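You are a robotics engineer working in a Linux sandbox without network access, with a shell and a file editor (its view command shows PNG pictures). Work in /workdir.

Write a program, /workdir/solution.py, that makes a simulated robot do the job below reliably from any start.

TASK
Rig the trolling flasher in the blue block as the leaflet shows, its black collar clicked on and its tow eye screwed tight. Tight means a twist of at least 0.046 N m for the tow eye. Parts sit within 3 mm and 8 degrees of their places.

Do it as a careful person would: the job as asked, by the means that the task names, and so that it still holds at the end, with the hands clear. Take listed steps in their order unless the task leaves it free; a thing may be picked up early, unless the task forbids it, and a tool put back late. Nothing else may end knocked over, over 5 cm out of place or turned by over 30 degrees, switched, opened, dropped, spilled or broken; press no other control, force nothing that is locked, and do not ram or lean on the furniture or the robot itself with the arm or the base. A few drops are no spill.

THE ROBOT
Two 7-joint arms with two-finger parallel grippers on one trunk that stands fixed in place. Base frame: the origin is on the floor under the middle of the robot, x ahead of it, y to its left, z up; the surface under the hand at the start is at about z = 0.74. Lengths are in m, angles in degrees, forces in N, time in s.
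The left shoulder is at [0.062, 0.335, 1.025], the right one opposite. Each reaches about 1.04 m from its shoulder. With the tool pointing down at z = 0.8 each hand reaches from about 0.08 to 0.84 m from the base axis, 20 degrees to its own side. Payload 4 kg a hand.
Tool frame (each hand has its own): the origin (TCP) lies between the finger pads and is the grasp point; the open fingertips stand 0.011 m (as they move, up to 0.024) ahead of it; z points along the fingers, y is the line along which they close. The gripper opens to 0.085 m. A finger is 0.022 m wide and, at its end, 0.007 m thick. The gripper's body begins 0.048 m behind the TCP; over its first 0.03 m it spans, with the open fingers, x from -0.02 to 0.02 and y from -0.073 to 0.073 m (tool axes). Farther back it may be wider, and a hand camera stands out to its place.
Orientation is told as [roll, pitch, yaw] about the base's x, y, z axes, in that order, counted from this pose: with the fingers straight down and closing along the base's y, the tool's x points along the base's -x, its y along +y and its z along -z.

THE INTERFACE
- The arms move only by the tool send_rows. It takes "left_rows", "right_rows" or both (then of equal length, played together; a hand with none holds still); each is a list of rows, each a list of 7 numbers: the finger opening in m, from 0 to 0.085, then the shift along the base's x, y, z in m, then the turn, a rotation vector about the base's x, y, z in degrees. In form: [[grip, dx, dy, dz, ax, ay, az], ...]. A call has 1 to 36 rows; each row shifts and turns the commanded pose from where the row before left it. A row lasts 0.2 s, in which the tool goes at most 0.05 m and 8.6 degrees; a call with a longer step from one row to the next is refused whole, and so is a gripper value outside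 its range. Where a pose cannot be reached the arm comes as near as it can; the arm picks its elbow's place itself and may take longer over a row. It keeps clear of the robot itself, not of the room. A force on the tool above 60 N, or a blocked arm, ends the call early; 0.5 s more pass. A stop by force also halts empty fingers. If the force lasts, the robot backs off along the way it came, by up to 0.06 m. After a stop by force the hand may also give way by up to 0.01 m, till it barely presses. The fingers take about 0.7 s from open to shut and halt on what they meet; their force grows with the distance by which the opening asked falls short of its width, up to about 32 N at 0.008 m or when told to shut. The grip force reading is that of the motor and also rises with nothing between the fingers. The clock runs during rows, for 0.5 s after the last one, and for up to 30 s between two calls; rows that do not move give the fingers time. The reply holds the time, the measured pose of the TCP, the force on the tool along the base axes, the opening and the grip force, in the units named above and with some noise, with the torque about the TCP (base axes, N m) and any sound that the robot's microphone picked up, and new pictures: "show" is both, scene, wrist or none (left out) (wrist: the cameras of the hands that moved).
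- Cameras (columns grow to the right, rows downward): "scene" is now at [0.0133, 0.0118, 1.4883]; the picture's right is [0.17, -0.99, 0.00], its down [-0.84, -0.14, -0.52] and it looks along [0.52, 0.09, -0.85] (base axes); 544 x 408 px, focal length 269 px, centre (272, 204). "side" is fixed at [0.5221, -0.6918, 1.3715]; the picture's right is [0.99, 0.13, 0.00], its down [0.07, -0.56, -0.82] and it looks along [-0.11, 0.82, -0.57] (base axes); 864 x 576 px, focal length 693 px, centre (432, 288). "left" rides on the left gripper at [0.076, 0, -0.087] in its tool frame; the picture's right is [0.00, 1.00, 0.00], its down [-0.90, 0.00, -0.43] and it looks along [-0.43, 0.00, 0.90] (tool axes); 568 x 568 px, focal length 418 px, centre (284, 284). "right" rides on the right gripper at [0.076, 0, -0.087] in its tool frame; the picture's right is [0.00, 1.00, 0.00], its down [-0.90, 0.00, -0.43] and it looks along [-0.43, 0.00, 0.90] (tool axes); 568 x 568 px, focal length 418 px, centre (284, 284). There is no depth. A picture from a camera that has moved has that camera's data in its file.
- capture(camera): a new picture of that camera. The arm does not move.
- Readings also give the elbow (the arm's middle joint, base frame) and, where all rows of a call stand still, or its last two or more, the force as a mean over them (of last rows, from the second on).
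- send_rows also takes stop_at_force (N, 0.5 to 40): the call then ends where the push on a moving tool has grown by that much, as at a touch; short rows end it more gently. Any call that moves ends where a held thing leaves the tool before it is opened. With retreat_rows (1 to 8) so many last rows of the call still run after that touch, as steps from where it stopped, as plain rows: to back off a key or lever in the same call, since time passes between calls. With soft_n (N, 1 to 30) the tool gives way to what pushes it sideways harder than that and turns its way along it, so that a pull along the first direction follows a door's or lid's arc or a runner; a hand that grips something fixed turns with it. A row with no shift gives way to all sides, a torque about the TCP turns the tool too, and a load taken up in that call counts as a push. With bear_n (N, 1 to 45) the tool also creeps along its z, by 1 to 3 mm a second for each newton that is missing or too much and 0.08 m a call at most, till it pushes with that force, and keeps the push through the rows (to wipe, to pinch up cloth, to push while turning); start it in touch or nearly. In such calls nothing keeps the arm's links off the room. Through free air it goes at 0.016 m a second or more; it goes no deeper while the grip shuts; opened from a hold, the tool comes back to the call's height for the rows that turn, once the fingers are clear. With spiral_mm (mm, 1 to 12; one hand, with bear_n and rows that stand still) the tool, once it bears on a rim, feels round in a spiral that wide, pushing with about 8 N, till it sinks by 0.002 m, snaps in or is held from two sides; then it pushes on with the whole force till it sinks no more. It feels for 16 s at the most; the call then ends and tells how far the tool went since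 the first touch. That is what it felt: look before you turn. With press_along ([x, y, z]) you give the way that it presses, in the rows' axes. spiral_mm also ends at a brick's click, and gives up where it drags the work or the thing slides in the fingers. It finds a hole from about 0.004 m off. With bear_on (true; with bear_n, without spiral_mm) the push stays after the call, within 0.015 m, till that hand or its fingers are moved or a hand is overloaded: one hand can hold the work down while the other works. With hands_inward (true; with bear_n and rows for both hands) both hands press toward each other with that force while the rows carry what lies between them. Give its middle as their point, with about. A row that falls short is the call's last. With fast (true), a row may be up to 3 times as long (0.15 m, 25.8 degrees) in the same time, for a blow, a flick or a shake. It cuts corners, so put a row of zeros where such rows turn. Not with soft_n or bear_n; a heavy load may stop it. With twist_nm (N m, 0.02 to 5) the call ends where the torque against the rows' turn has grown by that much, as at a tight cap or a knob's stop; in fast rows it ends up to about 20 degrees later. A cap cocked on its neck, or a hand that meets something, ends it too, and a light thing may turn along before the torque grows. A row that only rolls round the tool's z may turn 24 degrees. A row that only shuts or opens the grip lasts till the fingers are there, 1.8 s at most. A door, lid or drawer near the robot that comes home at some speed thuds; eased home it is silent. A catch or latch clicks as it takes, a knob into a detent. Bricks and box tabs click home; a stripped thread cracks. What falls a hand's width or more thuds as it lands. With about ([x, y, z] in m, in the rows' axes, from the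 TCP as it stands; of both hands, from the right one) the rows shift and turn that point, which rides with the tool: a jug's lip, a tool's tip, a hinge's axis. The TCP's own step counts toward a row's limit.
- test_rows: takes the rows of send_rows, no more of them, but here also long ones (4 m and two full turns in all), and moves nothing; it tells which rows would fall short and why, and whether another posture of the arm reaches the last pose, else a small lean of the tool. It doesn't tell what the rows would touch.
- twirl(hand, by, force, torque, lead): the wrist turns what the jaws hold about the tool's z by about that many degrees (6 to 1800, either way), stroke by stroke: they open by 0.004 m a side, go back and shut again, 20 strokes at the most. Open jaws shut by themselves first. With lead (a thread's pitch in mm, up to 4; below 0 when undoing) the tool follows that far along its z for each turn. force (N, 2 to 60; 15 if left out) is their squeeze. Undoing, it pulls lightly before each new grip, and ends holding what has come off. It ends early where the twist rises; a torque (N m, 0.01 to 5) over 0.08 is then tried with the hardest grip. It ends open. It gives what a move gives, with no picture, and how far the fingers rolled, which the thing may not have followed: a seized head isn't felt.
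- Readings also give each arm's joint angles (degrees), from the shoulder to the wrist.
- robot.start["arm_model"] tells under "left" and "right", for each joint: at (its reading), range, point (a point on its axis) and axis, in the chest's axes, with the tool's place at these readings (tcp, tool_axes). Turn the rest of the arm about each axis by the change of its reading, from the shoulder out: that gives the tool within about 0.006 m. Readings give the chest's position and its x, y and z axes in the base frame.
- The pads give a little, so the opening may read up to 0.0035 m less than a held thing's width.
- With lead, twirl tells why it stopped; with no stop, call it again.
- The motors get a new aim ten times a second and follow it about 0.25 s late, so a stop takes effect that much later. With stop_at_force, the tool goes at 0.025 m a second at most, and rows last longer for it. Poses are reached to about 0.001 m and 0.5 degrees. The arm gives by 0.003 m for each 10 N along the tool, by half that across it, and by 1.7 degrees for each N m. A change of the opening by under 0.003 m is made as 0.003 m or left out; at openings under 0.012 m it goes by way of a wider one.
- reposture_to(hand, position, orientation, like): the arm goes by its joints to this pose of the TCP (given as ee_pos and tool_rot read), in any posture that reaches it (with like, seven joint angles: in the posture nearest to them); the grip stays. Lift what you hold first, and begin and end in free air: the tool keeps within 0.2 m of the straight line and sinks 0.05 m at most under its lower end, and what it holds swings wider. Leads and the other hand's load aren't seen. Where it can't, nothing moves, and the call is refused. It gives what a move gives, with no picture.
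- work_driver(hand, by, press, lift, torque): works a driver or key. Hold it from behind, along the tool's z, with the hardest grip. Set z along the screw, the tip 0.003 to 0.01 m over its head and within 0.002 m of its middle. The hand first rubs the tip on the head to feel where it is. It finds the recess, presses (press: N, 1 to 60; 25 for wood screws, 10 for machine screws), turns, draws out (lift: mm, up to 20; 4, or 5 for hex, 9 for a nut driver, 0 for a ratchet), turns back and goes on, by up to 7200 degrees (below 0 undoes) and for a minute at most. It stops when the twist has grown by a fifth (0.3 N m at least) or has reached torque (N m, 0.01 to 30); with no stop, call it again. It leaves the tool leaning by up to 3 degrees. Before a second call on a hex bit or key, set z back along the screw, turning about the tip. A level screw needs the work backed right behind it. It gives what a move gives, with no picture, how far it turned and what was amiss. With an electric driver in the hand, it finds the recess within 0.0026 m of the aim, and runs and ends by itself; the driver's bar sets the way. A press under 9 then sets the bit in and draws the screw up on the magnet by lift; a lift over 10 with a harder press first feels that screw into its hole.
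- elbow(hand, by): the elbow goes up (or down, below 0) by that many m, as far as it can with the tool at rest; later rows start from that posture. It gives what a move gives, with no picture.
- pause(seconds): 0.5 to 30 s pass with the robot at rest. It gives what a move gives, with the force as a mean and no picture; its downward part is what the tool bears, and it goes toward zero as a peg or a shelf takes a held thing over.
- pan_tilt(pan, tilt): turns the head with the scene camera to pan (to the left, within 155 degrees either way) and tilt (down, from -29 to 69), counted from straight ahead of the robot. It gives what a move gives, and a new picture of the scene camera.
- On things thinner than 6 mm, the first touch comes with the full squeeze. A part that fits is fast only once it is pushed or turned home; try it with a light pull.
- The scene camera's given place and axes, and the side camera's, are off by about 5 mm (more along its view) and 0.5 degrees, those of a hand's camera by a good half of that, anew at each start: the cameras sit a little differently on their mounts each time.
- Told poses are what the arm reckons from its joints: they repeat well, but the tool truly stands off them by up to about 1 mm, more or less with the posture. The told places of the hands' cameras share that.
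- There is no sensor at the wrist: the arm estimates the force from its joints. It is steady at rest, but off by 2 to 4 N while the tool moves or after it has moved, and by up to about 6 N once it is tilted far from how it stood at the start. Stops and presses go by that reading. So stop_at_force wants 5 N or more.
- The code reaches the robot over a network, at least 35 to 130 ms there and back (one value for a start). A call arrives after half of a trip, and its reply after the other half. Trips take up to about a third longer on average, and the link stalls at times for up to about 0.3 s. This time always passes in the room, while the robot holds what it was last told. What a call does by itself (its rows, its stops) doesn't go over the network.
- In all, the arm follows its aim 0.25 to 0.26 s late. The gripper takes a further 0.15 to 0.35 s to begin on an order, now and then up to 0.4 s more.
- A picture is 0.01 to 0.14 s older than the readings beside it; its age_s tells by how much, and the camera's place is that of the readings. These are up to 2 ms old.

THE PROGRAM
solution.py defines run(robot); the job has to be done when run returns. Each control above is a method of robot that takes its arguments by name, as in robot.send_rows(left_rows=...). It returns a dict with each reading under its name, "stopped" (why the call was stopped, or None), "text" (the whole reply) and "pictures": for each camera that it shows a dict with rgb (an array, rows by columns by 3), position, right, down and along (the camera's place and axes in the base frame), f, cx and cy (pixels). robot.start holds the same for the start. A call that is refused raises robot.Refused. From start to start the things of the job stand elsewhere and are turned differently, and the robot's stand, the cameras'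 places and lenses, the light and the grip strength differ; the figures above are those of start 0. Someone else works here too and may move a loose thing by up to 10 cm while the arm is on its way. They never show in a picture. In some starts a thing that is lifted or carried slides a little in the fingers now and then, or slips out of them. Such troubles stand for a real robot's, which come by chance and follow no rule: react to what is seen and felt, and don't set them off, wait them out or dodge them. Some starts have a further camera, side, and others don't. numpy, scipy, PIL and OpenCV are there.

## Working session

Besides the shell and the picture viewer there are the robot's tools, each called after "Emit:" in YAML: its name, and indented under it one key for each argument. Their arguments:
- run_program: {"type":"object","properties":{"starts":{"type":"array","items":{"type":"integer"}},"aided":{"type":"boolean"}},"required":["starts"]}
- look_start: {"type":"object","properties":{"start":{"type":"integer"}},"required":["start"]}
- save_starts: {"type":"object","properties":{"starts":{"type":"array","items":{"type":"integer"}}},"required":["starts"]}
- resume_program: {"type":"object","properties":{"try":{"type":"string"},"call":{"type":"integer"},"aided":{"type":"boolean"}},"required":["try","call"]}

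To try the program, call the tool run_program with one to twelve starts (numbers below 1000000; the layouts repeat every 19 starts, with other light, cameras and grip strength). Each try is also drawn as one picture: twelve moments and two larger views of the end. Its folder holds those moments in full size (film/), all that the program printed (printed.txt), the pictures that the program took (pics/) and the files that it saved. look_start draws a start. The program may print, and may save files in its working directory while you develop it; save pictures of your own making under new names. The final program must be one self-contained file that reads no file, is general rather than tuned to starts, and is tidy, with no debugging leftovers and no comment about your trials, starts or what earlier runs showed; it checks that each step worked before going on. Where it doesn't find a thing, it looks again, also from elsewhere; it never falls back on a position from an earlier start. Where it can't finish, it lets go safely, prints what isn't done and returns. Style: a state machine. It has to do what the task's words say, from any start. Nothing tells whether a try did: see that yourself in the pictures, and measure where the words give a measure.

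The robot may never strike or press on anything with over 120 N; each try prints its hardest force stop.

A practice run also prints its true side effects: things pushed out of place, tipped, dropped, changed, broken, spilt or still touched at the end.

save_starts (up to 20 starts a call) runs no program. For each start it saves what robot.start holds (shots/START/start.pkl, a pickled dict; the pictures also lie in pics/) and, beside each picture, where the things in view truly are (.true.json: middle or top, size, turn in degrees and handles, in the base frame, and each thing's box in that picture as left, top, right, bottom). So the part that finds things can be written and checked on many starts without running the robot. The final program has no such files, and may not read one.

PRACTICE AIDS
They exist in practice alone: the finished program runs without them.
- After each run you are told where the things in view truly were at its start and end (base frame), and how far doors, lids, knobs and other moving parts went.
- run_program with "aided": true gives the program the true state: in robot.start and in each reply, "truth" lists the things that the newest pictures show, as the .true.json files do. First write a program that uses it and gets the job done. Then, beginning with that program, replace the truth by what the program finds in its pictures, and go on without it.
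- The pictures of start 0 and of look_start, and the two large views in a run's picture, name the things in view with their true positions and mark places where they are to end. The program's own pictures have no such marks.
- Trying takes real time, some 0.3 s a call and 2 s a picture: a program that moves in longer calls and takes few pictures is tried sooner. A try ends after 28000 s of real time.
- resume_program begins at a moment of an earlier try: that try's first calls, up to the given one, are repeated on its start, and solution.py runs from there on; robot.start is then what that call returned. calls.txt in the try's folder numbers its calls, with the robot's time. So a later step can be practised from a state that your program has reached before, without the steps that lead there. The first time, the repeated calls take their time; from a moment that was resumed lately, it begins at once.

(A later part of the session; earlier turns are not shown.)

```bash
cd /workdir && cat src/g_job.py
```

```text
# ---------------------------------------------------------------- the job

ORDER = ["shaft", "keel weight", "green bead", "star bush", "disc star", "collar", "red bead", "leaf carrier", "core tube",
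         "leaf", "leaf", "leaf", "leaf", "leaf hood", "red bead", "nose cone", "green bead", "tow eye"]
TAB_DEPTH = 18.5 * MM
LEAF_SEAT = np.array([22, 0, 3]) * MM
CRAMPED = 0.1  # from the shaft, where the hand has no room once the star is on
TRIES = 7  # for each step
TIGHT = 0.07  # N m; 0.046 are asked for
PITCH = 0.7  # mm


class Rigger(Mover):
    """The job as a state machine: each state does one thing, checks it, and returns the next state."""

    def __init__(self, robot):
        super().__init__(robot)
        self.part = self.grasp = self.arm = self.source = None
        self.block = self.shaft = self.side = None
        self.sweeps = self.troubles = self.handlings = 0
        self.clicked = False

    def run(self):
        state = self.get_bearings
        while state:
            try:
                state = state()
            except (Trouble, self.robot.Refused) as trouble:
                print("Step %d: %s." % (len(self.rig) + 1, trouble))
                self.troubles += 1
                state = self.recover if self.troubles < TRIES else self.finish
            checkpoint(self, state)

    @property
    def rig(self):
        return self.bench.rig if self.bench else []

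    def rigged(self, shape):
        return [thing for thing in self.rig if thing.shape is shape]

    # ------------------------------------------------------------ looking round

    def get_bearings(self):
        """Finds the hands' cameras and the board. Till it is surveyed, all that is low over the board counts as taken."""
        pictures = self.robot.start["pictures"]
        self.bench = Bench(find_board(fixed_view(pictures["scene"])))
        self.bench.fixtures = [Body(BOARD, self.bench.board.shifted(UP * 0.18))]
        for arm in self.arms:
            arm.mount, share = find_mount(pictures[arm.name])
            log(arm, "mount %.2f" % share)
        return self.survey

    def survey(self):
        """Finds all the parts that are not yet on the rig; if one is missing, with a second set of pictures."""
        if self.arm and self.arm.load:
            return self.place()
        views = []
        for _ in range(2):
            views += self.sweep(self.sweeps)
            self.sweeps += 1
            if views and self.find_things(views):
                break
        return self.next_part

    def find_things(self, views):
        """Puts what the pictures show on the bench, and tells whether that is all."""
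        first = self.block is None
        bench = self.bench
        if first:
            board = best_move(BOARD, bench.board, views, shifts(*LEVEL * 0.03))
            bench = Bench(fit(BOARD, board, views, [0.01, 0.01, 0.0001], [0.01, 0.01, 2])[0])
        search = Search(bench, views, bench.board([0.06, 0, 0]), np.array([0.3, 0.56]), 2 * MM)
        search.explain(*bench.fixtures, *bench.rig)
        needed, bench.loose, complete = ORDER[len(bench.rig):] + ["leaflet", "block"] * first, [], True
        for kind in KINDS.values():
            for _ in range(needed.count(kind.name)):
                thing, quality = search.find(kind)
                note("survey", thing, None, quality, views if kind.shape is EYE else [])
                if quality < kind.sure:
                    complete = False
                    continue
                (bench.loose if kind.name in ORDER else bench.fixtures).append(thing)
                search.explain(thing)
                if first and kind.shape in STANDS:
                    bench.fixtures.append(Body(STANDS[kind.shape], thing.pose))
                    search.explain(bench.fixtures[-1])
            if kind.shape is LEAFLET:
                search.explain_room()
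        blocks = [body for body in bench.fixtures if body.shape is BLOCK]
        if blocks and (complete or self.sweeps > 1):
            self.bench, self.block = bench, blocks[0]
        return complete

    def find_again(self, thing, views):
        """A closer measure of a thing that should be in these pictures; None if it is not."""
        kind, prior = thing.kind, thing.pose
        if kind.perch:
            rough = best_move(kind.shape, prior, views, shifts(*LEVEL * 0.006))
            pose, quality = fit(kind.shape, rough, views, [0.003, 0.003, 0.001], [1, 1, 4], pivot=UP * kind.hold)
            found = Thing(kind, pose)
        else:
            search = Search(self.bench, views, thing.middle, kind.shape.radius + 0.02, MM)
            search.explain(*self.bench.bodies(thing))
            found, quality = search.find(kind, [prior])
        note("located", found, prior, quality, views)
        return found if quality > 0.8 * kind.sure else None

    # ------------------------------------------------------------ choosing and taking

    def next_part(self):
        """Picks the part that is due. Before the star makes the rig wide, what lies close round it is cleared away."""
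        if len(self.rig) == len(ORDER):
            return self.finish
        loose = sorted(self.bench.loose, key=lambda thing: self.from_block(thing.middle))
        due = [thing for thing in loose if self.is_due(thing)]
        if not due:
            raise Trouble("the %s is not to be seen" % ORDER[len(self.rig)])
        if due[0].shape is STAR and self.troubles < 3:
            due = [thing for thing in loose if self.from_block(thing.middle) < CRAMPED and not thing.kind.perch] or due
        self.part = due[self.troubles // 3 % len(due)]
        return self.approach

    def is_due(self, thing):
        return thing.kind.name == ORDER[len(self.rig)]

    def from_block(self, point):
        return norm((point - self.block.pose.p)[:2])

    def strain(self, arm, pose):
        """How awkward a pose is for an arm."""
        wrist = arm.chain.wrist(pose)
        az, tilt = hand_angles(pose.R)
        askew = abs(wrap(az - azimuth(wrist)))
        straight = max(0, 30 - askew) / 10 * (tilt > 40)
        crossed = max(0, -(wrist + arm.chain.shoulder)[1] * np.sign(arm.chain.shoulder[1]) - 0.03) / 0.05
        return (max(0, askew - 70) / (20 if tilt > 25 else 50) + straight + crossed + max(0, norm(wrist) - 0.63) / 0.02
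                + max(0, 0.36 - norm(wrist)) / 0.02 + max(0, 0.2 - (wrist + arm.chain.shoulder)[0]) / 0.03)

    def effort(self, arm, pose):
        """The strain of a pose, and the bother of turning the hand to it or of changing hands."""
        return self.strain(arm, pose) + (angle_between(pose.R, arm.aim.R) / 90 if arm is self.arm else 3)

    def grasps(self):
        """The arms and grasps that can take the part, the best first; once it is measured, rather those at hand."""
        part, bench = self.part, self.bench
        cloud, options = np.concatenate([bench.cloud(part), bench.rim_near(part)]), []
        for grasp in standing_grasps(part) if part.stands else lying_grasps(part, bench.floor(part.middle)):
            pose, boxes = grasp.pose @ grasp.tool, hand_boxes(spread_for(grasp.width))
            if bench.headroom(pose, boxes) < -0.5 * MM:
                continue
            gap = min(bench.room(pose.shifted(part.way_off * z), boxes, cloud) for z in (0, 0.012, 0.025, 0.045, 0.07))
            if gap > 1.0 * MM:
                cost = grasp.cost + max(0, 0.012 - gap) / 0.002 + max(0, 0.004 - gap) / 0.0005
                options += [(cost + self.effort(arm, pose) - 3 * self.at_hand(arm, pose), arm, grasp) for arm in self.arms]
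        for _, arm, grasp in sorted(options, key=lambda option: option[0]):
            pose = grasp.pose @ grasp.tool
            if self.reaches(arm, pose.shifted(part.way_off * 0.08), pose) and (not grasp.final or self.can_rig(arm)):
                yield arm, grasp

    def at_hand(self, arm, pose):
        return self.part.measured and arm is self.arm and angle_between(pose.R, arm.aim.R) < 20

    def can_rig(self, arm):
        """The tow eye and the leaves need an arm that reaches the shaft from straight above."""
        if self.part.shape not in (EYE, LEAF):
            return True
        return norm(arm.chain.wrist(Pose(self.shaft.pose(UP * (SHAFT.height + 0.04)), hand(0, 0)))) < 0.715

    def approach(self):
        """Goes over the part and measures it closely; if that calls for another grasp, goes there anew."""
        part = self.part
        self.handlings += 1
        if self.handlings % 12 == 0:
            raise Trouble("the %s does not come to lie as it should" % part.kind.name)
        for arm, grasp in itertools.islice(self.grasps(), 20):
            if self.at_hand(arm, grasp.pose @ grasp.tool):
                self.grasp = grasp
                return self.take
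            if self.inspect(arm, grasp.pose @ grasp.tool, grasp.pose(grasp.spot)):
                return self.approach
        for arm in self.arms * (not part.measured):
            if self.inspect(arm, Pose(part.middle + UP * 0.02, hand(azimuth(part.middle - arm.chain.shoulder), 0)), part.middle):
                return self.approach
        raise Trouble("there is no way to take the %s" % part.kind.name)

    def looks_over(self, pose, lowest):
        """An opening, and two poses over a pose of the hand, in which it touches nothing and its camera sees the part."""
        cloud, narrow = self.bench.cloud(), min(OPEN, 2 * self.part.shape.radius + 0.02)
        for rise, (opening, first, second) in itertools.product(
                lowest + np.arange(0, 0.1, 0.02), ((OPEN, 0.028, -0.02), (narrow, 0.04, 0), (narrow, -0.04, 0), (narrow, 0, 0))):
            looks = [pose.shifted(UP * (rise + z) + side * pose.R[:, 1]) for z, side in ((0.03, first), (0.01, second))]
            path, boxes = spread([*looks, pose.shifted(UP * (rise + 0.01))]), hand_boxes(opening)
            if all(self.bench.room(each, boxes, cloud) > 0.005 for each in path):
                return opening, looks
        return OPEN, None

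    def inspect(self, arm, pose, spot):
        """Measures the part from two places over a pose of the hand, and tells whether the arm got there."""
        part = self.part
        arm.grip, looks = self.looks_over(pose, max(0.02, part.cloud[:, 2].max() - spot[2] + 0.012))
        if looks and arm.grip < arm.opening - 0.005:
            arm.move(rest=3)
        if not (looks and self.go(arm, looks[0], [looks[1], pose])):
            return False
        self.arm = arm
        found = self.find_again(part, [arm.look(), arm.look(looks[1])])
        if not found:
            raise Trouble("the %s is not where it was" % part.kind.name)
        part.measured, part.pose = norm(found.middle - part.middle) < 0.012, found.pose
        return True

    def take(self):
        arm, part, grasp = self.arm, self.part, self.grasp
        part.pose = grasp.pose
        pose, up = part.pose @ grasp.tool, part.way_off
        arm.grip = spread_for(grasp.width)
        arm.move(pose.shifted(up * (arm.aim.p[2] - pose.p[2])), rest=2)
        arm.settle(pose.shifted(up * 0.016), grasp.pinch, rise=6 * MM)
        if not arm.slide(up * ((pose.p - arm.pose.p) @ up), step=0.003, stop_at_force=10) and arm.pose.p[2] > pose.p[2] + 2.5 * MM:
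            raise Trouble("the fingers met something beside the %s" % part.kind.name)
        arm.set_grip(0.0, rest=3)
        log(arm, "shut", pose)
        if not max(-0.004, -grasp.width / 2) < arm.opening - grasp.width < 0.003:
            arm.set_grip(spread_for(max(arm.opening, grasp.width)), rest=3)
            raise Trouble("the %s is not between the fingers" % part.kind.name)
        held = arm.pose.inverse() @ part.pose
        arm.load, arm.held, arm.width = part, held.shifted([0, -held(grasp.spot)[1], 0]), arm.opening
        self.source = arm.aim
        self.check_hold([arm.look(arm.aim.shifted(up * 0.01), arm.aim.shifted(up * 0.045), step=0.012)])
        return self.place()

    def place(self):
        """The state that puts the held part in its place, or down if it is not yet due or needs another grip."""
        if not (self.grasp.final and self.is_due(self.part)):
            return self.set_down
        return {SHAFT: self.stand_shaft, LEAF: self.slot_leaf, EYE: self.start_eye}.get(self.part.shape, self.thread)

    def check_hold(self, views):
        """Measures how the part sits between the fingers, where it may have slid."""
        arm, shape, spot = self.arm, self.part.shape, self.grasp.spot
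        views, prior = [view.in_hand() for view in views], arm.held
        if shape in (SHAFT, LEAF):
            note("held", Thing(self.part.kind, arm.held), prior, 0, views)
            return
        arm.held, share = fit(shape, prior, views, [0.001, 0.0003, 0.001], [1, 3, 1], reaches=(5, 3, 2, 2), pivot=spot)
        across = np.cross([0, 1, 0], unit(prior(spot) - arm.mount.p))
        slid = best_move(shape, prior, views, np.array([[*across * 0.005, 0, 0, 0], [0, 0, 0, 0, 0.35, 0]]), spot)
        slid, slid_share = fit(shape, slid, views, [0.002, 0.0003, 0.002], [1, 5, 1], reaches=(5, 3, 2, 2), pivot=spot)
        note("slid", Thing(self.part.kind, slid), prior, slid_share, [])
        if slid_share > share + 0.08:
            arm.held, share = slid, slid_share
        note("held", Thing(self.part.kind, arm.held), prior, share, views)

    def let_go(self, pose):
        """Opens the fingers on the part where it now stands."""
        arm = self.arm
        arm.load, self.part.pose, self.part.measured = None, pose, False
        arm.set_grip(spread_for(arm.width), rest=3)

    def free_spots(self):
        """Bare places on the board, with the distance to the nearest thing."""
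        grid = np.mgrid[-1:1.01:0.1, -1:1.01:0.05].reshape(2, -1).T * (self.bench.half - 0.035)
        spots, cloud = self.bench.board(np.c_[grid, np.zeros(len(grid))]), self.bench.cloud(self.part)
        gaps = np.array([norm(cloud[:, :2] - spot[:2]).min() for spot in spots]) - self.part.shape.radius
        return [(spot, gap) for spot, gap in zip(spots, gaps) if gap > 0.02 and self.from_block(spot) > 1.4 * CRAMPED]

    def set_down(self):
        """Puts a part on a bare spot: upright if the hand can turn it so, else on its side."""
        arm, part = self.arm, self.part
        boxes, cloud = hand_boxes(spread_for(arm.width)), self.bench.cloud(part)
        _, over_origin, stands = landing(part.kind, arm.held, arm.width)
        options = []
        for spot, gap in self.free_spots():
            for az in azimuth(spot - arm.chain.shoulder) + np.array([0, 50, -50, 90, -90]):
                pose = Pose(at_height(spot, BOARD_Z), spin(az)) @ over_origin
                cost = self.effort(arm, pose) + max(0, 0.06 - gap) / 0.008 + abs(spot[1] - self.bench.board.p[1]) / 0.15
                options.append((cost + max(0, 0.06 - self.bench.inset(spot)) / 0.02, pose))
        for _, pose in sorted(options, key=lambda option: option[0])[:600]:
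            if min(self.bench.room(pose.shifted(UP * z), boxes, cloud) for z in (0, 0.03, 0.06)) > 0.012:
< truncated lines 282-378 >
        return 25 * MM + sum(thing.kind.rise for thing in self.rig[1:count])

    def on_axis(self, thing):
        """Where a rigged thing sits if the shaft stands plumb."""
        height = self.stack_height(self.rig.index(thing)) - thing.kind.sink
        return Pose(self.shaft.pose.p + UP * height, spin(thing.pose.yaw))

    def on_shaft(self, height, az):
        """The tool pose that has the held part's foot at a height on the shaft, with the camera side toward az."""
        held, shaft = self.arm.held, self.shaft.pose
        axis = -UP if self.part.shape is EYE else held.axis
        R = hand(az, upright_tilt(axis))
        return pinching(shaft(UP * height), swing(R @ axis, shaft.axis) @ R, held.p)

    def lower_on_shaft(self, height, **options):
        """Lowers the held part along the shaft toward a height, and tells how far above that it has stopped."""
        shaft, arm = self.shaft.pose, self.arm
        foot = self.lower(shaft.local(arm.pose(arm.held.p))[2] - height, -shaft.axis, **options)
        log(arm, "lowered to %.1f: %.1f short" % (height / MM, (shaft.local(foot)[2] - height) / MM))
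        return shaft.local(foot)[2] - height

    # ------------------------------------------------------------ parts that go on the shaft

    def looks_at_tip(self, az):
        """Two poses from which the camera sees the shaft's tip beside the held part."""
        over = self.on_shaft(SHAFT.height + 0.014, az)
        back = -np.sign(hand_angles(over.R)[1] - 5) * heading(az)
        reach = max(0.045, norm(self.part.shape.corners[:, :2]).max() + 0.02)
        if back @ heading(az) > 0:
            reach = 0.015
        return [over.shifted(reach * back + way * heading(az + 90)) for way in (0.045, -0.045)]

    def can_thread(self):
        """Whether the hand clears the shaft and the parts on it, as the part now sits in the fingers."""
        tilt = upright_tilt(self.arm.held.axis)
        return 44 < tilt < 70 or -42 < tilt < -26

    def sides(self, seat):
        """From where the hand can come to the shaft, the best first; after a trouble, rather from another side."""
        arm = self.arm
        cloud, boxes = self.bench.cloud(self.part, *self.rig), hand_boxes(spread_for(arm.width))
        sides = np.arange(-180, 180, 10.0)
        if self.part.shape in (STAR, CARRIER):
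            twist = (self.on_shaft(seat, 0) @ arm.held).yaw
            sides = self.block.pose.yaw - twist + np.arange(0, 360, 90)
        options = []
        for az in sides:
            low, looks = self.on_shaft(seat, az), self.looks_at_tip(az)
            away = low.shifted(self.way_out(low) + UP * 0.02)
            gap = min(self.bench.room(pose, boxes, cloud) for pose in (low, away))
            if gap > 3 * MM:
                cost = self.effort(arm, low) + max(self.strain(arm, pose) for pose in looks) + max(0, 0.02 - gap) / 0.003
                cost += 5 * (self.troubles > 0 and self.side is not None and abs(wrap(az - self.side)) < 25)
                options.append((cost, az, (looks[0].shifted(UP * 0.02), *looks, self.on_shaft(SHAFT.height, az), low, away)))
        for _, az, poses in sorted(options, key=lambda option: option[0]):
            if self.reaches(arm, *poses):
                yield az, poses[1:]

    def way_out(self, pose):
        """The level step that takes open fingers off the shaft."""
        return -0.06 * unit(pose.axis * [1, 1, 0])

    def thread(self):
        """Puts the held part over the shaft's tip."""
        arm, shape = self.arm, self.part.shape
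        top, seat = SHAFT.height, self.stack_height() - self.part.kind.sink
        for self.side, poses in itertools.islice(self.sides(seat), 8 * self.can_thread()):
            if self.go(arm, poses[0], poses[1:]):
                break
        else:
            return self.lay_aside()
        views = [arm.look(), arm.look(poses[1])]
        self.measure_shaft(views)
        self.check_hold(views)
        if not self.can_thread():
            return self.lay_aside()
        arm.move(self.on_shaft(top + 0.014, self.side), step=0.02)
        arm.settle(self.on_shaft(top + 0.004, self.side), arm.held.p)
        log(arm, "settled", self.on_shaft(top + 0.004, self.side))
        arm.heard = ""
        entry = min(0.014, top - seat - 0.002)
        if self.lower_on_shaft(top - entry, force=8) > max(entry - 0.005, 0.002):
            raise Trouble("the %s does not go over the shaft" % self.part.kind.name)
        note("entered", Thing(self.part.kind, arm.pose @ arm.held), None, 0, [arm.look()])
        return self.seat

    def seat(self):
        """Lowers the part onto the one below and lets go. If it slips, it slides there by itself."""
        arm, part = self.arm, self.part
        seat = self.stack_height() - part.kind.sink
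        try:
            self.descend(seat)
            if part.shape is COLLAR:
                self.push_till_click()
        except Trouble:
            if arm.load:
                raise
        self.let_go(Pose(self.shaft.pose(UP * seat), (arm.pose @ arm.held).R))
        return self.press_collar if part.shape is COLLAR and not self.clicked else self.draw_back

    def descend(self, seat):
        """The star and the collar have to find the bush's boss on their way down, the hood the tips of the leaves."""
        arm, shape = self.arm, self.part.shape
        wide_bore = shape in (STAR, COLLAR)
        if SHAFT.height - seat > 0.035:
            self.lower_on_shaft(seat + 0.018, step=0.005, force=10)
        for offset in np.r_[np.zeros((1, 3)), circle(4) * 1.2 * MM]:
            if wide_bore:
                arm.settle(self.on_shaft(seat + 0.013, self.side).shifted(offset), arm.held.p)
            else:
                arm.slide(offset)
            if self.lower_on_shaft(seat - 0.005, step=0.0012, force=6) - 0.005 < (0.0045 if shape is COLLAR else 0.003):
                return
            arm.slide(UP * 0.008 - offset * (not wide_bore), step=0.004)
        raise Trouble("the %s does not go down to its place" % self.part.kind.name)

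    def push_till_click(self):
        arm = self.arm
        for force in (18, 30, 45):
            arm.heard = ""
            try:
                arm.press(force, -self.shaft.pose.axis, rest=8)
            finally:
                self.clicked = "snap" in arm.heard or "click" in arm.heard
            log(arm, "pushed %d" % force)
            if self.clicked:
                return

    def press_collar(self):
        """Presses the collar down with the fingertips, one on each side of the bush's boss, till it clicks."""
        arm, gap = self.arm, 0.017
        corner = np.array([-PAD_HALF, 0, fingertip(gap)])
        arm.slide(UP * 0.018, step=0.008)
        arm.grip = gap
        for back in (1.0, 3.0, -1.0):
            pose = pinching(self.part.pose(UP * COLLAR.height) - back * MM * heading(self.side), hand(self.side, THREAD_TILT), corner)
            arm.move(pose.shifted(UP * 0.02), step=0.01)
            arm.settle(pose.shifted(UP * 0.012), corner, rise=6 * MM)
            arm.slide(-UP * 0.015, step=0.0012, stop_at_force=8)
            log(arm, "touch", pose)
            self.push_till_click()
            arm.slide(UP * 0.012, step=0.005)
            if self.clicked:
                break
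        return self.draw_back

    def draw_back(self):
        """Takes the fingers off the shaft and looks whether the part is in its place."""
        arm, part = self.arm, self.part
        lifted = arm.aim.shifted(UP * 0.015)
        arm.move(lifted, step=0.008)
        arm.grip = max(arm.grip, 0.04)
        view = arm.look(lifted.shifted(self.way_out(lifted) + UP * 0.01), step=0.02)
        found, share = fit(part.shape, part.pose, [view], [0.0005, 0.0005, 0.002], [1, 1, 4])
        note("rigged", Thing(part.kind, found), part.pose, share, [view])
        return self.count_in()

    # ------------------------------------------------------------ the leaves

    def leaf_seat(self, slot, turned=0.0):
        return self.rigged(CARRIER)[0].pose @ Pose(R=spin(90 * slot + turned)) @ Pose(LEAF_SEAT)

    def place_rotor(self, pose):
        self.rigged(CARRIER)[0].pose = pose
        for leaf in self.rigged(LEAF):
            leaf.pose = self.leaf_seat(leaf.slot)

    def measure_rotor(self, views):
        carrier = self.rigged(CARRIER)[0]
        pivot, prior = UP * 0.021, self.on_axis(carrier)
        turned = best_move(CARRIER, prior, views, np.array([[0, 0, 0, 0, 0, 0.7], [0, 0, 0.001, 0, 0, 0]]), pivot)
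        fits = [fit(CARRIER, pose, views, [0.002, 0.002, 0.0005], [0.5, 0.5, 5], pivot=pivot) for pose in (prior, turned)]
        pose, share = max(fits, key=lambda each: each[1])
        note("rotor", Thing(carrier.kind, pose), carrier.pose, share, views)
        self.place_rotor(pose)

    def over_slot(self, slot, turned=0.0):
        """The tool poses in which the held leaf is brought to a slot, the last with the leaf in its seat."""
        seat = self.leaf_seat(slot, turned)
        goal = seat @ self.arm.held.inverse()
        return [goal.shifted(UP * 0.03 + seat.R @ [0.015, 0.02, 0]), goal.shifted(UP * 0.028), goal]

    def slot_leaf(self):
        arm, part = self.arm, self.part
        empty = set(range(4)) - {leaf.slot for leaf in self.rigged(LEAF)}
        for slot in sorted(empty, key=lambda slot: self.strain(arm, self.over_slot(slot)[1])):
            poses = self.over_slot(slot)
            if self.go(arm, poses[0], poses[1:]):
                break
        else:
            raise Trouble("no slot for the leaf is within reach")
        self.measure_rotor([arm.look(), arm.look(poses[1])])
        goal, seat = self.over_slot(slot)[-1], self.leaf_seat(slot)
        arm.settle(goal.shifted(seat.axis * 0.022), arm.held.p, rise=6 * MM)
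        note("over", Thing(part.kind, arm.pose @ arm.held), None, 0, [arm.look()])
        foot = self.lower(0.026, -seat.axis, step=0.0012, force=6)
        log(arm, "in", goal)
        if foot[2] > seat.p[2] + 0.005:
            raise Trouble("the leaf does not go into its slot")
        part.slot = slot
        self.turn_rotor(empty - {slot})
        self.let_go(self.leaf_seat(slot))
        arm.slide(UP * 0.025, step=0.008)
        view = self.glance(arm, part.pose.R @ [0.012, 0.03, 0], part.pose.R @ [0.012, -0.03, 0])
        found, share = fit(LEAF, part.pose, [view], 0.001, 3)
        note("rigged", Thing(part.kind, found), part.pose, share, [view])
        return self.count_in()

    def turn_rotor(self, empty):
        """Turns the carrier by the leaf in the fingers: to bring an empty slot near, at last to square it with the block."""
        arm, carrier = self.arm, self.rigged(CARRIER)[0]
        askew = wrap(carrier.pose.yaw - self.block.pose.yaw, 90)
        options = []
        for angle in np.arange(-90, 91, 15 if empty else 90) - askew:
            strain = min([self.strain(arm, self.over_slot(slot, angle)[1]) for slot in empty], default=0)
            options.append((max(0, strain - 1.5) + abs(angle) / 90, angle))
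        start = carrier.pose.inverse() @ arm.aim.shifted(UP * 1.5 * MM)
        for _, angle in sorted(options):
            arc = [carrier.pose @ Pose(R=spin(each)) @ start for each in np.linspace(0, angle, int(abs(angle) / 4) + 2)]
            if self.roomy(arm, arm.chain.follow(arm.joints, arc + spread([arc[-1], arc[-1].shifted(UP * 0.04)]))):
                if abs(angle) > 2:
                    arm.move(*arc, rest=1)
                    log(arm, "turned %.0f" % angle)
                    self.place_rotor(carrier.pose @ Pose(R=spin(angle)))
                return

    # ------------------------------------------------------------ the tow eye

    def start_eye(self):
        """Sets the tow eye on the shaft's tip."""
        arm, top = self.arm, SHAFT.height
        az = azimuth(self.shaft.pose.p - arm.chain.shoulder)
        over = self.on_shaft(top + 0.015, az)
        looks = [over.shifted(-0.01 * heading(az) + way * heading(az + 90)) for way in (0.04, -0.04)]
        self.travel(arm, looks[0], [looks[1], self.on_shaft(top - 0.012, az)])
        views = [arm.look(), arm.look(looks[1])]
        self.measure_shaft(views)
        self.check_hold(views)
        arm.move(self.on_shaft(top + 0.014, az), step=0.02)
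        arm.settle(self.on_shaft(top + 0.004, az), arm.held.p)
        short = self.lower_on_shaft(top - 0.008, step=0.001, force=6)
        note("ontip", Thing(self.part.kind, arm.pose @ arm.held), None, 0, [arm.look()])
        if not 0.002 < short < 0.0095:
            raise Trouble("the tow eye does not sit on the shaft's tip")
        return self.tighten

    def twirl(self, by):
        """Screws the tow eye on, and tells whether it has come tight."""
        arm = self.arm
        try:
            arm.read(self.robot.twirl(hand=arm.name, by=by, force=25, torque=TIGHT, lead=PITCH))
        except self.robot.Refused:
            arm.take_stock()
        arm.aim, arm.grip = arm.pose, arm.opening
        log(arm, "twirl")
        if arm.opening < 0.008:
            raise Trouble("the tow eye has come off the shaft")
        return "torque asked for" in (arm.reply["stopped"] or "")

    def tighten(self):
        arm, start = self.arm, self.arm.pose.p[2]
        arm.load = None
        tight = any(self.twirl(240) for _ in range(20)) and self.twirl(60)
        self.part.pose = Pose(self.shaft.pose(UP * (SHAFT.height - 0.007)), self.shaft.pose.R)
        arm.set_grip(0.04, rest=3)
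        arm.slide(UP * 0.04, step=0.01)
        note("tight", self.part, None, start - arm.pose.p[2] + 0.04, [self.glance(arm, [0, 0.03, 0])])
        if not tight:
            raise Trouble("the tow eye does not come tight")
        return self.count_in()

    # ------------------------------------------------------------ troubles and the end

    def lay_aside(self):
        return self.put_back if self.part.kind.perch else self.set_down

    def recover(self):
        """Gets clear. A part still in the fingers is tried again, at times with a new grip; else the bench is surveyed."""
        arm = self.arm
        if arm:
            if not arm.load:
                arm.set_grip(max(arm.grip, spread_for(arm.width)), rest=3)
            self.leave(arm)
        if arm and arm.load:
            return self.place() if self.troubles % 3 else self.lay_aside()
        return self.survey

    def finish(self):
        """Puts down what is held, takes the hands away and tells what is left undone."""
        if self.arm and self.arm.load:
            with contextlib.suppress(Trouble, self.robot.Refused):
                self.leave(self.arm)
                self.lay_aside()()
        for arm in self.arms:
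            with contextlib.suppress(Trouble, self.robot.Refused):
                self.park(arm)
        left = ORDER[len(self.rig):]
        print("Not done: %s." % ", ".join(left) if left else "The flasher is rigged.")


def run(robot):
    Rigger(robot).run()
```

```bash
cd /workdir && sed -n 280,380p src/g_job.py
```

```text
        for _, pose in sorted(options, key=lambda option: option[0])[:600]:
            if min(self.bench.room(pose.shifted(UP * z), boxes, cloud) for z in (0, 0.03, 0.06)) > 0.012:
                if self.reaches(arm, pose.shifted(UP * 0.08), pose) and self.go(arm, pose.shifted(UP * 0.03), [pose]):
                    break
        else:
            raise Trouble("there is no room to set the %s down" % part.kind.name)
        arm.move(pose.shifted(UP * 0.008), step=0.01)
        self.lower(0.012, step=0.001, force=6)
        log(arm, "set down", pose)
        landed = arm.pose @ arm.held
        axes = swing(landed.axis, UP) @ landed.R if stands else landed.R
        self.let_go(part.shape.resting(axes, landed(part.shape.middle), BOARD_Z))
        arm.slide(UP * (part.shape.height + 0.02), step=0.012)
        return self.approach if self.is_due(part) else self.next_part

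    def put_back(self):
        """Returns a flat part or the shaft to its stand."""
        arm = self.arm
        self.travel(arm, self.source.shifted(UP * 0.04), [self.source])
        arm.settle(self.source.shifted(UP * 0.02))
        arm.slide(-UP * 0.02, step=0.002, stop_at_force=6)
        self.let_go(arm.pose @ arm.held)
        return self.survey

    def lower(self, distance, down=-UP, step=0.0015, force=7):
        """Lowers the held part till it meets something, and tells where its foot is then."""
        self.arm.slide(down * distance, step=step, stop_at_force=force)
        return self.arm.pose(self.arm.held.p)

    def count_in(self):
        """Takes the part as done."""
        self.bench.loose.remove(self.part)
        self.rig.append(self.part)
        self.troubles = self.handlings = 0
        return self.next_part

    # ------------------------------------------------------------ the shaft

    def stand_shaft(self):
        """Puts the shaft's tab into the block's slot."""
        arm, block = self.arm, self.block
        options = [block.pose @ Pose(UP * BLOCK.height, spin(angle)) @ arm.held.inverse() for angle in (0, 180)]
        for goal in sorted(options, key=lambda pose: self.strain(arm, pose)):
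            looks = [goal.shifted(UP * 0.025 + way * goal.R[:, 1]) for way in (0.045, -0.045)]
            if self.go(arm, looks[0], [looks[1], goal.shifted(-UP * TAB_DEPTH)]):
                break
        else:
            return self.lay_aside()
        views, prior = [arm.look(), arm.look(looks[1])], block.pose
        rough = best_move(BLOCK, prior, views, shifts(*LEVEL * 0.005))
        block.pose, share = fit(BLOCK, rough, views, [0.003, 0.003, 0.0002], [0.01, 0.01, 2])
        note("block", block, prior, share, views)
        goal, mouth = block.pose @ prior.inverse() @ goal, block.pose.p[2] + BLOCK.height
        arm.move(goal.shifted(UP * 0.015), step=0.02)
        for along, across in ((0, 0), (1.5, 0), (-1.5, 0), (0, 1.2), (0, -1.2), (3, 0), (-3, 0), (0, 2.4), (0, -2.4)):
            arm.settle(goal.shifted(block.pose.R @ [along * MM, across * MM, 0.004]), arm.held.p)
            depth = self.work_tab_in(mouth)
            if depth > TAB_DEPTH - 0.003:
                self.let_go(Pose(block.pose(UP * (BLOCK.height - TAB_DEPTH)), block.pose.R))
                self.shaft = self.part
                return self.draw_back
            arm.slide(UP * (depth + 0.006), step=0.005)
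        raise Trouble("the shaft does not go into the block")

    def work_tab_in(self, mouth):
        """Lowers the tab; where it sticks in the slot, twists it to and fro under a push. Tells how deep it has got."""
        arm = self.arm
        depth, twist = mouth - self.lower(TAB_DEPTH + 0.008, force=8)[2], 0
        log(arm, "in %.1f" % (depth / MM))
        for angle in (0, 2, -2, 4, -4, 7, -7, 0):
            if not 0.5 * MM < depth < TAB_DEPTH - 0.003:
                break
            foot = arm.pose(arm.held.p)
            arm.press(12 if depth < 0.005 else 20, -UP, swung(arm.aim, foot, angle - twist))
            depth, twist = mouth - arm.pose(arm.held.p)[2], angle
            log(arm, "twisted %d: %.1f" % (angle, depth / MM))
        if depth > TAB_DEPTH - 0.003:
            arm.press(15, -UP)
            log(arm, "home %.1f" % ((mouth - arm.pose(arm.held.p)[2]) / MM))
        return depth

    def measure_shaft(self, views):
        """Measures the shaft's lean from the sides of its bare upper stretch."""
        height, last = self.stack_height(), self.rig[-1]
        pieces = [Rod(max(height / MM + 1, 150), SHAFT.height / MM - 0.5)]
        if SHAFT.height - height < 0.04:
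            pieces += last.shape.raised(height - last.shape.height)
        bare = Shape(*pieces)
        upright = Pose(self.shaft.pose.p, self.block.pose.R)
        pivot = UP * TAB_DEPTH / 2
        rough = best_move(bare, upright, views, np.c_[np.zeros((2, 3)), LEVEL * np.radians(2.6)], pivot)
        pose, share = fit(bare, rough, views, 0.0001, [1.5, 1.5, 0.01], reaches=(2, 2), pivot=pivot)
        note("shaft", Thing(Kind("rod", bare, "", 0, 223, 0), pose), upright, share, views)
        if share < 0.3:
            raise Trouble("the shaft's tip is not to be seen")
        self.shaft.pose = Pose(upright.p, pose.R)

    def stack_height(self, count=None):
        """How far up the shaft the parts on it reach, or the first of them."""
        return 25 * MM + sum(thing.kind.rise for thing in self.rig[1:count])
```

```bash
cd /workdir && cat src/a_geom.py src/b_arm.py
```

```text
"""Rigs the trolling flasher in the blue block, in the order of its leaflet."""
import contextlib
import copy
import itertools

import cv2
import numpy as np
from scipy.spatial.transform import Rotation

MM = 0.001
UP = np.array([0.0, 0.0, 1.0])
FINGERS_DOWN = np.diag([-1.0, 1.0, -1.0])
TABLE_Z, BOARD_Z = 0.74, 0.758
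QUARTER = np.array([[0.0, 1.0], [-1.0, 0.0]])


class Trouble(Exception):
    """A step did not work out."""


# ---------------------------------------------------------------- geometry

def unit(v):
    v = np.asarray(v, float)
    return v / np.maximum(np.linalg.norm(v, axis=-1, keepdims=True), 1e-12)


def norm(v):
    return np.linalg.norm(v, axis=-1)


def turn(rotvec):
    """Rotation matrix of a rotation vector in radians."""
    x, y, z = rotvec
    angle = np.sqrt(x * x + y * y + z * z) + 1e-15
    k = np.array([[0, -z, y], [z, 0, -x], [-y, x, 0]]) / angle
    return np.eye(3) + np.sin(angle) * k + (1 - np.cos(angle)) * k @ k


def rotvec(R):
    return Rotation.from_matrix(R).as_rotvec()


def spin(degrees):
    return turn(UP * np.radians(degrees))


def heading(degrees):
    return spin(degrees)[:, 0]


def azimuth(v):
    return np.degrees(np.arctan2(v[1], v[0]))


def wrap(degrees, period=360.0):
    return (degrees + period / 2) % period - period / 2


def lean(axis):
    """Angle between an axis and the vertical, in degrees."""
    return np.degrees(np.arccos(np.clip(axis[2], -1, 1)))


def angle_between(A, B):
    """How far two sets of axes are turned from each other, in degrees."""
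    return np.degrees(np.arccos(np.clip((np.sum(A * B) - 1) / 2, -1, 1)))


def swing(a, b):
    """Shortest rotation that takes direction a to direction b."""
    a, b = unit(a), unit(b)
    normal = np.cross(a, b)
    if norm(normal) < 1e-9:
        normal = np.cross(a, [0.6, 0.8, 0.0] if abs(a[2]) > 0.5 else UP) * 1e-9
    return turn(unit(normal) * np.arctan2(norm(normal), a @ b))


def hand(az, tilt):
    """Tool axes with the camera side toward az; tilt swings the fingers that way, camera on top."""
    return spin(az) @ turn([0, -np.radians(tilt), 0]) @ np.diag([1.0, -1.0, -1.0])


def hand_angles(R):
    az = azimuth(R[:, 1]) + 90
    return wrap(az), np.degrees(np.arctan2(R[:, 2] @ heading(az), -R[2, 2]))


def at_height(p, z):
    return np.array([p[0], p[1], z])


class Pose:
    """Place and axes of a frame."""

    def __init__(self, p=(0, 0, 0), R=None):
        self.p = np.array(p, float)
        self.R = np.eye(3) if R is None else np.array(R, float)

    def __call__(self, points):
        return np.asarray(points) @ self.R.T + self.p

    def __matmul__(self, other):
        return Pose(self(other.p), self.R @ other.R)

    def local(self, points):
        return (np.asarray(points) - self.p) @ self.R

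    def inverse(self):
        return Pose(-self.p @ self.R, self.R.T)

    def shifted(self, by):
        return Pose(self.p + by, self.R)

    def nudged(self, x):
        return Pose(self.p + x[:3], turn(x[3:]) @ self.R)

    @property
    def axis(self):
        return self.R[:, 2]

    @property
    def yaw(self):
        return azimuth(self.R[:, 0])


# ---------------------------------------------------------------- pictures

def sample(img, uv):
    shape = uv.shape[:-1]
    flat = uv.reshape(shape[0], -1, 2).astype(np.float32)
    got = cv2.remap(img, flat[..., 0], flat[..., 1], cv2.INTER_LINEAR, borderMode=cv2.BORDER_REPLICATE)
    return got.reshape(*shape, -1)


def segment(a, b, count):
    """Points along a straight edge, and its direction at each."""
    a, b = np.array(a, float), np.array(b, float)
    return a + (np.arange(count)[:, None] + 0.5) / count * (b - a), np.tile(unit(b - a), (count, 1))


def stack(pieces):
    return tuple(np.concatenate(column) for column in zip(*pieces))


def refine(residuals, x, sigma, rounds=2, prior=None):
    """Gauss-Newton steps on residuals(x), with a prior of spread sigma."""
    x, sigma = np.array(x, float), np.asarray(sigma, float)
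    prior = np.zeros(len(x)) if prior is None else prior
    for _ in range(rounds):
        r = residuals(x)
        J = np.array([(residuals(x + step) - r) * 100 for step in np.diag(sigma) / 100]).T
        x -= sigma * np.linalg.solve(J.T @ J + np.eye(len(x)), J.T @ r + (x - prior) / sigma)
    return x


class View:
    """A picture with the pose of its camera (axes: right, down, along)."""

    def __init__(self, picture, camera, tool=None, opening=0.085):
        self.rgb = np.asarray(picture["rgb"])[..., :3]
        self.camera, self.tool, self.opening, self.bench = camera, tool, opening, None
        self.f = picture["f"]
        self.centre = np.array([picture["cx"], picture["cy"]]) - 0.5
        self.size = np.array(self.rgb.shape[1::-1])
        self.img = cv2.GaussianBlur((self.rgb.astype(np.float32) / 255) ** 0.6, (0, 0), 0.7)
        self.covered = finger_mask(self) if tool else np.zeros(self.rgb.shape[:2], np.uint8)

    def in_hand(self):
        """The same picture, with its camera given in the tool frame."""
        view = copy.copy(self)
        view.camera, view.tool = self.tool.inverse() @ self.camera, Pose()
        return view

    def project(self, points):
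        q = self.camera.local(points)
        return q[..., :2] / np.maximum(q[..., 2:], 1e-3) * self.f + self.centre

    def contains(self, uv, margin=3):
        return np.all((uv >= margin) & (uv < self.size - margin), axis=-1)

    def rays(self, uv):
        xy = (np.asarray(uv, float) - self.centre) / self.f
        return np.concatenate([xy, np.ones_like(xy[..., :1])], -1) @ self.camera.R.T

    def hit(self, uv, z):
        """Where pixels lie in the level plane at height z."""
        d = self.rays(uv)
        return self.camera.p + d * (z - self.camera.p[2]) / d[..., 2:]

    def outline(self, points, tangents):
        """Pixels of edge points, and the edges' normals there."""
        uv = self.project(points)
        return uv, unit(self.project(points + 1e-4 * tangents) - uv) @ QUARTER

    def contrast(self, uv, normals, reach, sign=None):
        """Edge strength along the normals, in steps of half a pixel."""
        steps = np.arange(-reach - 1, reach + 1.01, 0.5)
        line = uv[:, None] + steps[None, :, None] * normals[:, None]
        side = 1.5 * (normals @ QUARTER)[:, None]
        profile = (sample(self.img, line - side) + sample(self.img, line) + sample(self.img, line + side)) / 3
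        slope = profile[:, 2:] - profile[:, :-2]
        strength = norm(slope)
        if sign is not None:
            signed = np.maximum(0, slope.sum(2) * sign[:, None] / np.sqrt(3))
            strength = np.where(sign[:, None] == 0, strength, signed)
        return steps[1:-1], strength

    def nearest_edges(self, uv, normals, reach, sign=None):
        """Offset and strength of the best edge near each pixel."""
        steps, g = self.contrast(uv, normals, reach, sign)
        peak = (g[:, 1:-1] >= g[:, :-2]) & (g[:, 1:-1] > g[:, 2:])
        merit = peak * np.sqrt(g[:, 1:-1]) * np.exp(-0.5 * (steps[1:-1] / reach) ** 2)
        k, i = merit.argmax(1) + 1, np.arange(len(uv))
        a, b, c = g[i, k - 1], g[i, k], g[i, k + 1]
        offset = steps[k] + 0.5 * np.clip(0.5 * (a - c) / np.minimum(a - 2 * b + c, -1e-6), -0.5, 0.5)
        return offset, b * (merit.max(1) > 0)


# ---------------------------------------------------------------- the hand

CAMERA_MOUNT = Pose([0.0762, 0, -0.0867], np.array([[0, 1, 0], [-0.9023, 0, -0.4311], [-0.4311, 0, 0.9023]]).T)
PAD_HALF, PAD_LENGTH, OPEN = 11 * MM, 37.5 * MM, 0.085


def fingertip(opening):
    """How far the fingertips stand ahead of the TCP."""
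    return np.sqrt(57.15 ** 2 - (opening / MM / 2 - 5.3) ** 2) * MM - 32.9 * MM


def pad_edges():
    """Edges of the open pads in the tool frame, with the way to their brighter side."""
    face, tip = 42.6, 10.4
    lines = [((11, face + 1.35, -25), (11, face + 1.35, 5), 14, (0, 1, 0)),
             ((11, face + 6.45, -25), (11, face + 6.45, -8), 8, (0, -1, 0)),
             ((11, face + 2, -27.1), (11, face + 5.5, -27.1), 6, (0, 0, 1)),
             ((-11, face, -25), (-11, face, 5), 14, (0, -1, 0)),
             ((-6, face, tip), (5, face, tip), 8, (0, -1, 0)),
             ((10, face + 1.5, 8.1), (10, face + 5, 8.1), 5, (0, 0, 0))]
    pieces = []
    for mirror in ([1, 1, 1], [1, -1, 1]):
        for a, b, count, bright in lines:
            points, tangents = segment(a, b, count)
            pieces.append((points * mirror * MM, tangents * mirror, np.tile(bright, (count, 1)) * mirror))
    return stack(pieces)


def find_mount(picture):
    """The camera's pose on the hand, from where it sees the open pads; and the share of edges that fit."""
    points, tangents, bright = pad_edges()
    sigma = np.repeat([2.5 * MM, 0.004], 3)
    view = View(picture, CAMERA_MOUNT)

    def pixels(x):
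        view.camera = CAMERA_MOUNT.nudged(x)
        return view.project(points)

    target, normals = view.outline(points, tangents)
    sign = np.sign(np.round(((view.project(points + 1e-4 * bright) - target) * normals).sum(1), 6))
    gray = cv2.GaussianBlur(view.img.mean(2), (0, 0), 1.5)
    slope = np.dstack([cv2.Sobel(gray, -1, 1, 0), cv2.Sobel(gray, -1, 0, 1)]) / 8
    shifts = np.mgrid[-42:43:1.5, -42:43:1.5].reshape(2, -1).T
    for side in np.split(np.arange(len(points)), 2):
        g = (sample(slope, target[side, None] + shifts) * normals[side, None]).sum(2) * sign[side, None]
        target[side] += shifts[np.clip(g, -0.02, 0.02).mean(0).argmax()]
    x = refine(lambda x: (pixels(x) - target).ravel() / 10, np.zeros(6), sigma)
    for reach in (6, 4, 3, 2, 2):
        uv = pixels(x)
        offset, strength = view.nearest_edges(uv, normals, reach, sign)
        target = uv + normals * offset[:, None]
        for _ in range(3):
            miss = ((pixels(x) - target) * normals).sum(1)
            weight = np.clip(strength / 0.02, 0, 1) / np.sqrt(1 + (4 * miss / reach) ** 2) / 0.4
            x = refine(lambda x: ((pixels(x) - target) * normals).sum(1) * weight, x, sigma, 1)
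    return CAMERA_MOUNT.nudged(x), np.mean((abs(miss) < 0.7) & (strength > 0.01))


class Chain:
    """Kinematics of one arm, to tell in advance what it can reach and where its elbow will go."""

    def __init__(self, start, name):
        model = start["arm_model"][name]
        chest = Pose(start["chest position"], np.array(start["chest axes"]).T)
        self.zero, self.limits = np.array(model["at"]), np.array(model["range"])
        self.points, self.axes = chest(model["point"]), unit(np.array(model["axis"]) @ chest.R.T)
        self.tool = chest @ Pose(model["tcp"], Rotation.from_matrix(np.array(model["tool_axes"]).T).as_matrix())
        self.shoulder = self.points[1]

    def forward(self, q):
        """The tool's pose, and a point and the axis of each joint."""
        R, t = np.eye(3), np.zeros(3)
        points, axes = np.zeros((7, 3)), np.zeros((7, 3))
        for i, angle in enumerate(np.radians(q - self.zero)):
            points[i], axes[i] = R @ self.points[i] + t, R @ self.axes[i]
            R = R @ turn(self.axes[i] * angle)
            t = points[i] - R @ self.points[i]
        return Pose(t, R) @ self.tool, points, axes

    def wrist(self, pose):
        """The wrist's place for a tool pose, from the shoulder."""
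        return pose.p - 0.31 * pose.axis - self.shoulder

    def solve(self, q, pose, rounds, free=1.0):
        """The joint angles nearest to q that give a pose, or None."""
        for _ in range(rounds):
            tool, points, axes = self.forward(q)
            error = np.r_[pose.p - tool.p, 0.3 * rotvec(pose.R @ tool.R.T)]
            if norm(error) < 4e-4:
                return q
            J = np.vstack([np.cross(axes, tool.p - points).T, 0.3 * axes.T]) * free
            dq = np.degrees(J.T @ np.linalg.solve(J @ J.T + 2e-5 * np.eye(6), error))
            q = q + dq * min(1, 30 / abs(dq).max())
        return None

    def within(self, q):
        """Whether the joints are off their stops, with the wrist bent the usual way and the upper arm not leaning back."""
        return np.all((q > self.limits[:, 0] + 4) & (q < self.limits[:, 1] - 3)) and q[5] > 8 and q[1] > -20

    def postures(self, pose):
        """Joint angles for a pose, those with the elbow highest first."""
        wrist = self.wrist(pose)
        for swivel in (0, 20, -20, 45, -45) if 0.265 < norm(wrist) < 0.728 else ():
            seed = np.array([azimuth(wrist) * self.axes[0, 2] + 0.7 * swivel, 35, swivel, 100, 0, 50, 0])
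            q = self.solve(seed, pose, 25, np.arange(7) != 2)
            if q is not None and wrap(q[5]) < 0:
                q = self.solve(q * [1, 1, 1, 1, 1, -1, 1] + [0, 0, 0, 0, 180, 0, 180], pose, 6)
            if q is not None and self.within(wrap(q)):
                yield wrap(q)

    def follow(self, q, poses):
        """The joint angles along a path of small steps; None if it meets a stop or whips the arm round."""
        track = []
        for pose in poses:
            last, q = q, self.solve(q, pose, 6)
            if q is None or not self.within(q) or (track and abs(q - last).max() > 13):
                return None
            track.append(q)
        return track

    def hops(self, a, b):
        """Stops on the straight way by the joints from a to b, between which the tool neither swings wide nor sags."""
        places = np.array([self.forward(q)[0].p for q in np.linspace(a, b, 9)])
        swings = norm(places - np.linspace(places[0], places[-1], 9)).max()
        if swings < 0.12 and places[[0, -1], 2].min() - places[:, 2].min() < 0.03 and abs(b - a).max() < 165:
            return [b]
        return self.hops(a, (a + b) / 2) + self.hops((a + b) / 2, b)

    def lifted(self, q, height):
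        """A posture like q with the tool at a height at least, drawn toward the shoulder if that is out of reach."""
        pose = self.forward(q)[0]
        pose = pose.shifted(UP * max(0.0, height - pose.p[2]))
        while norm(self.wrist(pose)) > 0.71:
            pose = pose.shifted(-0.01 * unit(self.wrist(pose) * [1, 1, 0]))
        return self.solve(q, pose, 25)


class Arm:
    """One arm with its gripper and camera. Rows are steps of the commanded pose, which is kept as aim."""

    def __init__(self, robot, name):
        self.robot, self.name = robot, name
        self.chain = Chain(robot.start, name)
        self.mount = CAMERA_MOUNT
        self.load, self.held, self.width = None, None, 0.0
        self.read(robot.start)
        self.aim, self.grip = self.pose, min(OPEN, self.opening)
        self.heard = ""

    def read(self, reply):
        self.reply = reply
        angles = Rotation.from_euler("xyz", reply[self.name + "_tool_rot"], degrees=True)
        self.pose = Pose(reply[self.name + "_ee_pos"], angles.as_matrix() @ FINGERS_DOWN)
        self.opening = reply[self.name + "_opening"]
        self.force = np.array(reply[self.name + "_force"])
        self.joints = np.array(reply[self.name + "_joint angles"])

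    def rows(self, poses, step=0.045, turn_step=8.0):
        rows, last = [], self.aim
        for pose in poses:
            change = np.r_[pose.p - last.p, np.degrees(rotvec(pose.R @ last.R.T))]
            count = int(np.ceil(max(norm(change[:3]) / step, norm(change[3:]) / turn_step, 1e-9)))
            rows += [[self.grip, *map(float, change / count)]] * count
            last = pose
        return rows

    def move(self, *poses, step=0.045, turn_step=8.0, rest=0, show=None, **options):
        """Moves through poses and tells whether it got to the last."""
        rows = self.rows(poses, step, turn_step) + [[self.grip, 0, 0, 0, 0, 0, 0]] * rest
        for first in range(0, len(rows), 36):
            batch = rows[first:first + 36]
            if show and first + 36 >= len(rows):
                options["show"] = show
            self.read(self.robot.send_rows(**{self.name + "_rows": batch}, **options))
            self.heard += self.reply["text"]
            for row in batch:
                self.aim = self.aim.nudged(np.r_[row[1:4], np.radians(row[4:])])
            astray = norm(self.pose.p - self.aim.p) > 6 * MM or norm(rotvec(self.pose.R @ self.aim.R.T)) > 0.04
            if self.reply["stopped"] or astray or "bear_n" in options:
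                self.aim = self.pose
                self.check_load()
                return False
            self.check_load()
        return True

    def press(self, force, way, *poses, rest=4):
        """Pushes along a way, also while it turns slowly through poses."""
        self.move(*poses, turn_step=0.7, rest=rest, bear_n=force, press_along=list(map(float, way)))

    def take_stock(self):
        """Reads anew where the arm is, after a call that was broken off."""
        self.read(self.robot.pause(seconds=0.5))
        self.aim = self.pose

    def check_load(self):
        if self.load and self.opening < max(self.width / 2, self.width - 5 * MM):
            lost, self.load = self.load, None
            raise Trouble("the %s slipped from the fingers" % lost.kind.name)

    def settle(self, pose, point=(0, 0, 0), rise=9 * MM):
        """Comes down to a pose again and again, aiming off till a point of the tool stands where it should."""
        offset = np.zeros(3)
        for _ in range(4):
            aim = pose.shifted(offset)
            self.move(aim.shifted([2 * MM, 2 * MM, rise]), *[aim.shifted(UP * rise * k / 6) for k in (3, 2, 1, 0)], rest=1)
            miss = pose(point) - self.pose(point)
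            if norm(miss[:2]) < 0.35 * MM:
                break
            offset += 0.8 * np.clip(miss, -2 * MM, 2 * MM)

    def slide(self, by, step=0.045, **options):
        return self.move(self.aim.shifted(by), step=step, **options)

    def set_grip(self, opening, rest=2):
        self.grip = float(np.clip(opening, 0, OPEN))
        self.move(rest=rest)

    def reposture(self, pose, joints):
        angles = Rotation.from_matrix(pose.R @ FINGERS_DOWN).as_euler("xyz", degrees=True)
        try:
            self.read(self.robot.reposture_to(hand=self.name, position=pose.p.tolist(), orientation=angles.tolist(),
                                              like=joints.tolist()))
        except self.robot.Refused:
            return False
        self.aim = pose if norm(pose.p - self.pose.p) < 4 * MM else self.pose
        self.check_load()
        return True

    def look(self, *poses, **options):
        """A picture of the hand's camera, taken at rest after the given move."""
        self.move(*poses, rest=2, show="wrist", **options)
        pictures = self.reply["pictures"]
        picture = pictures.get(self.name) or self.robot.capture(camera=self.name)["pictures"][self.name]
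        return View(picture, self.pose @ self.mount, self.pose, self.opening)
```

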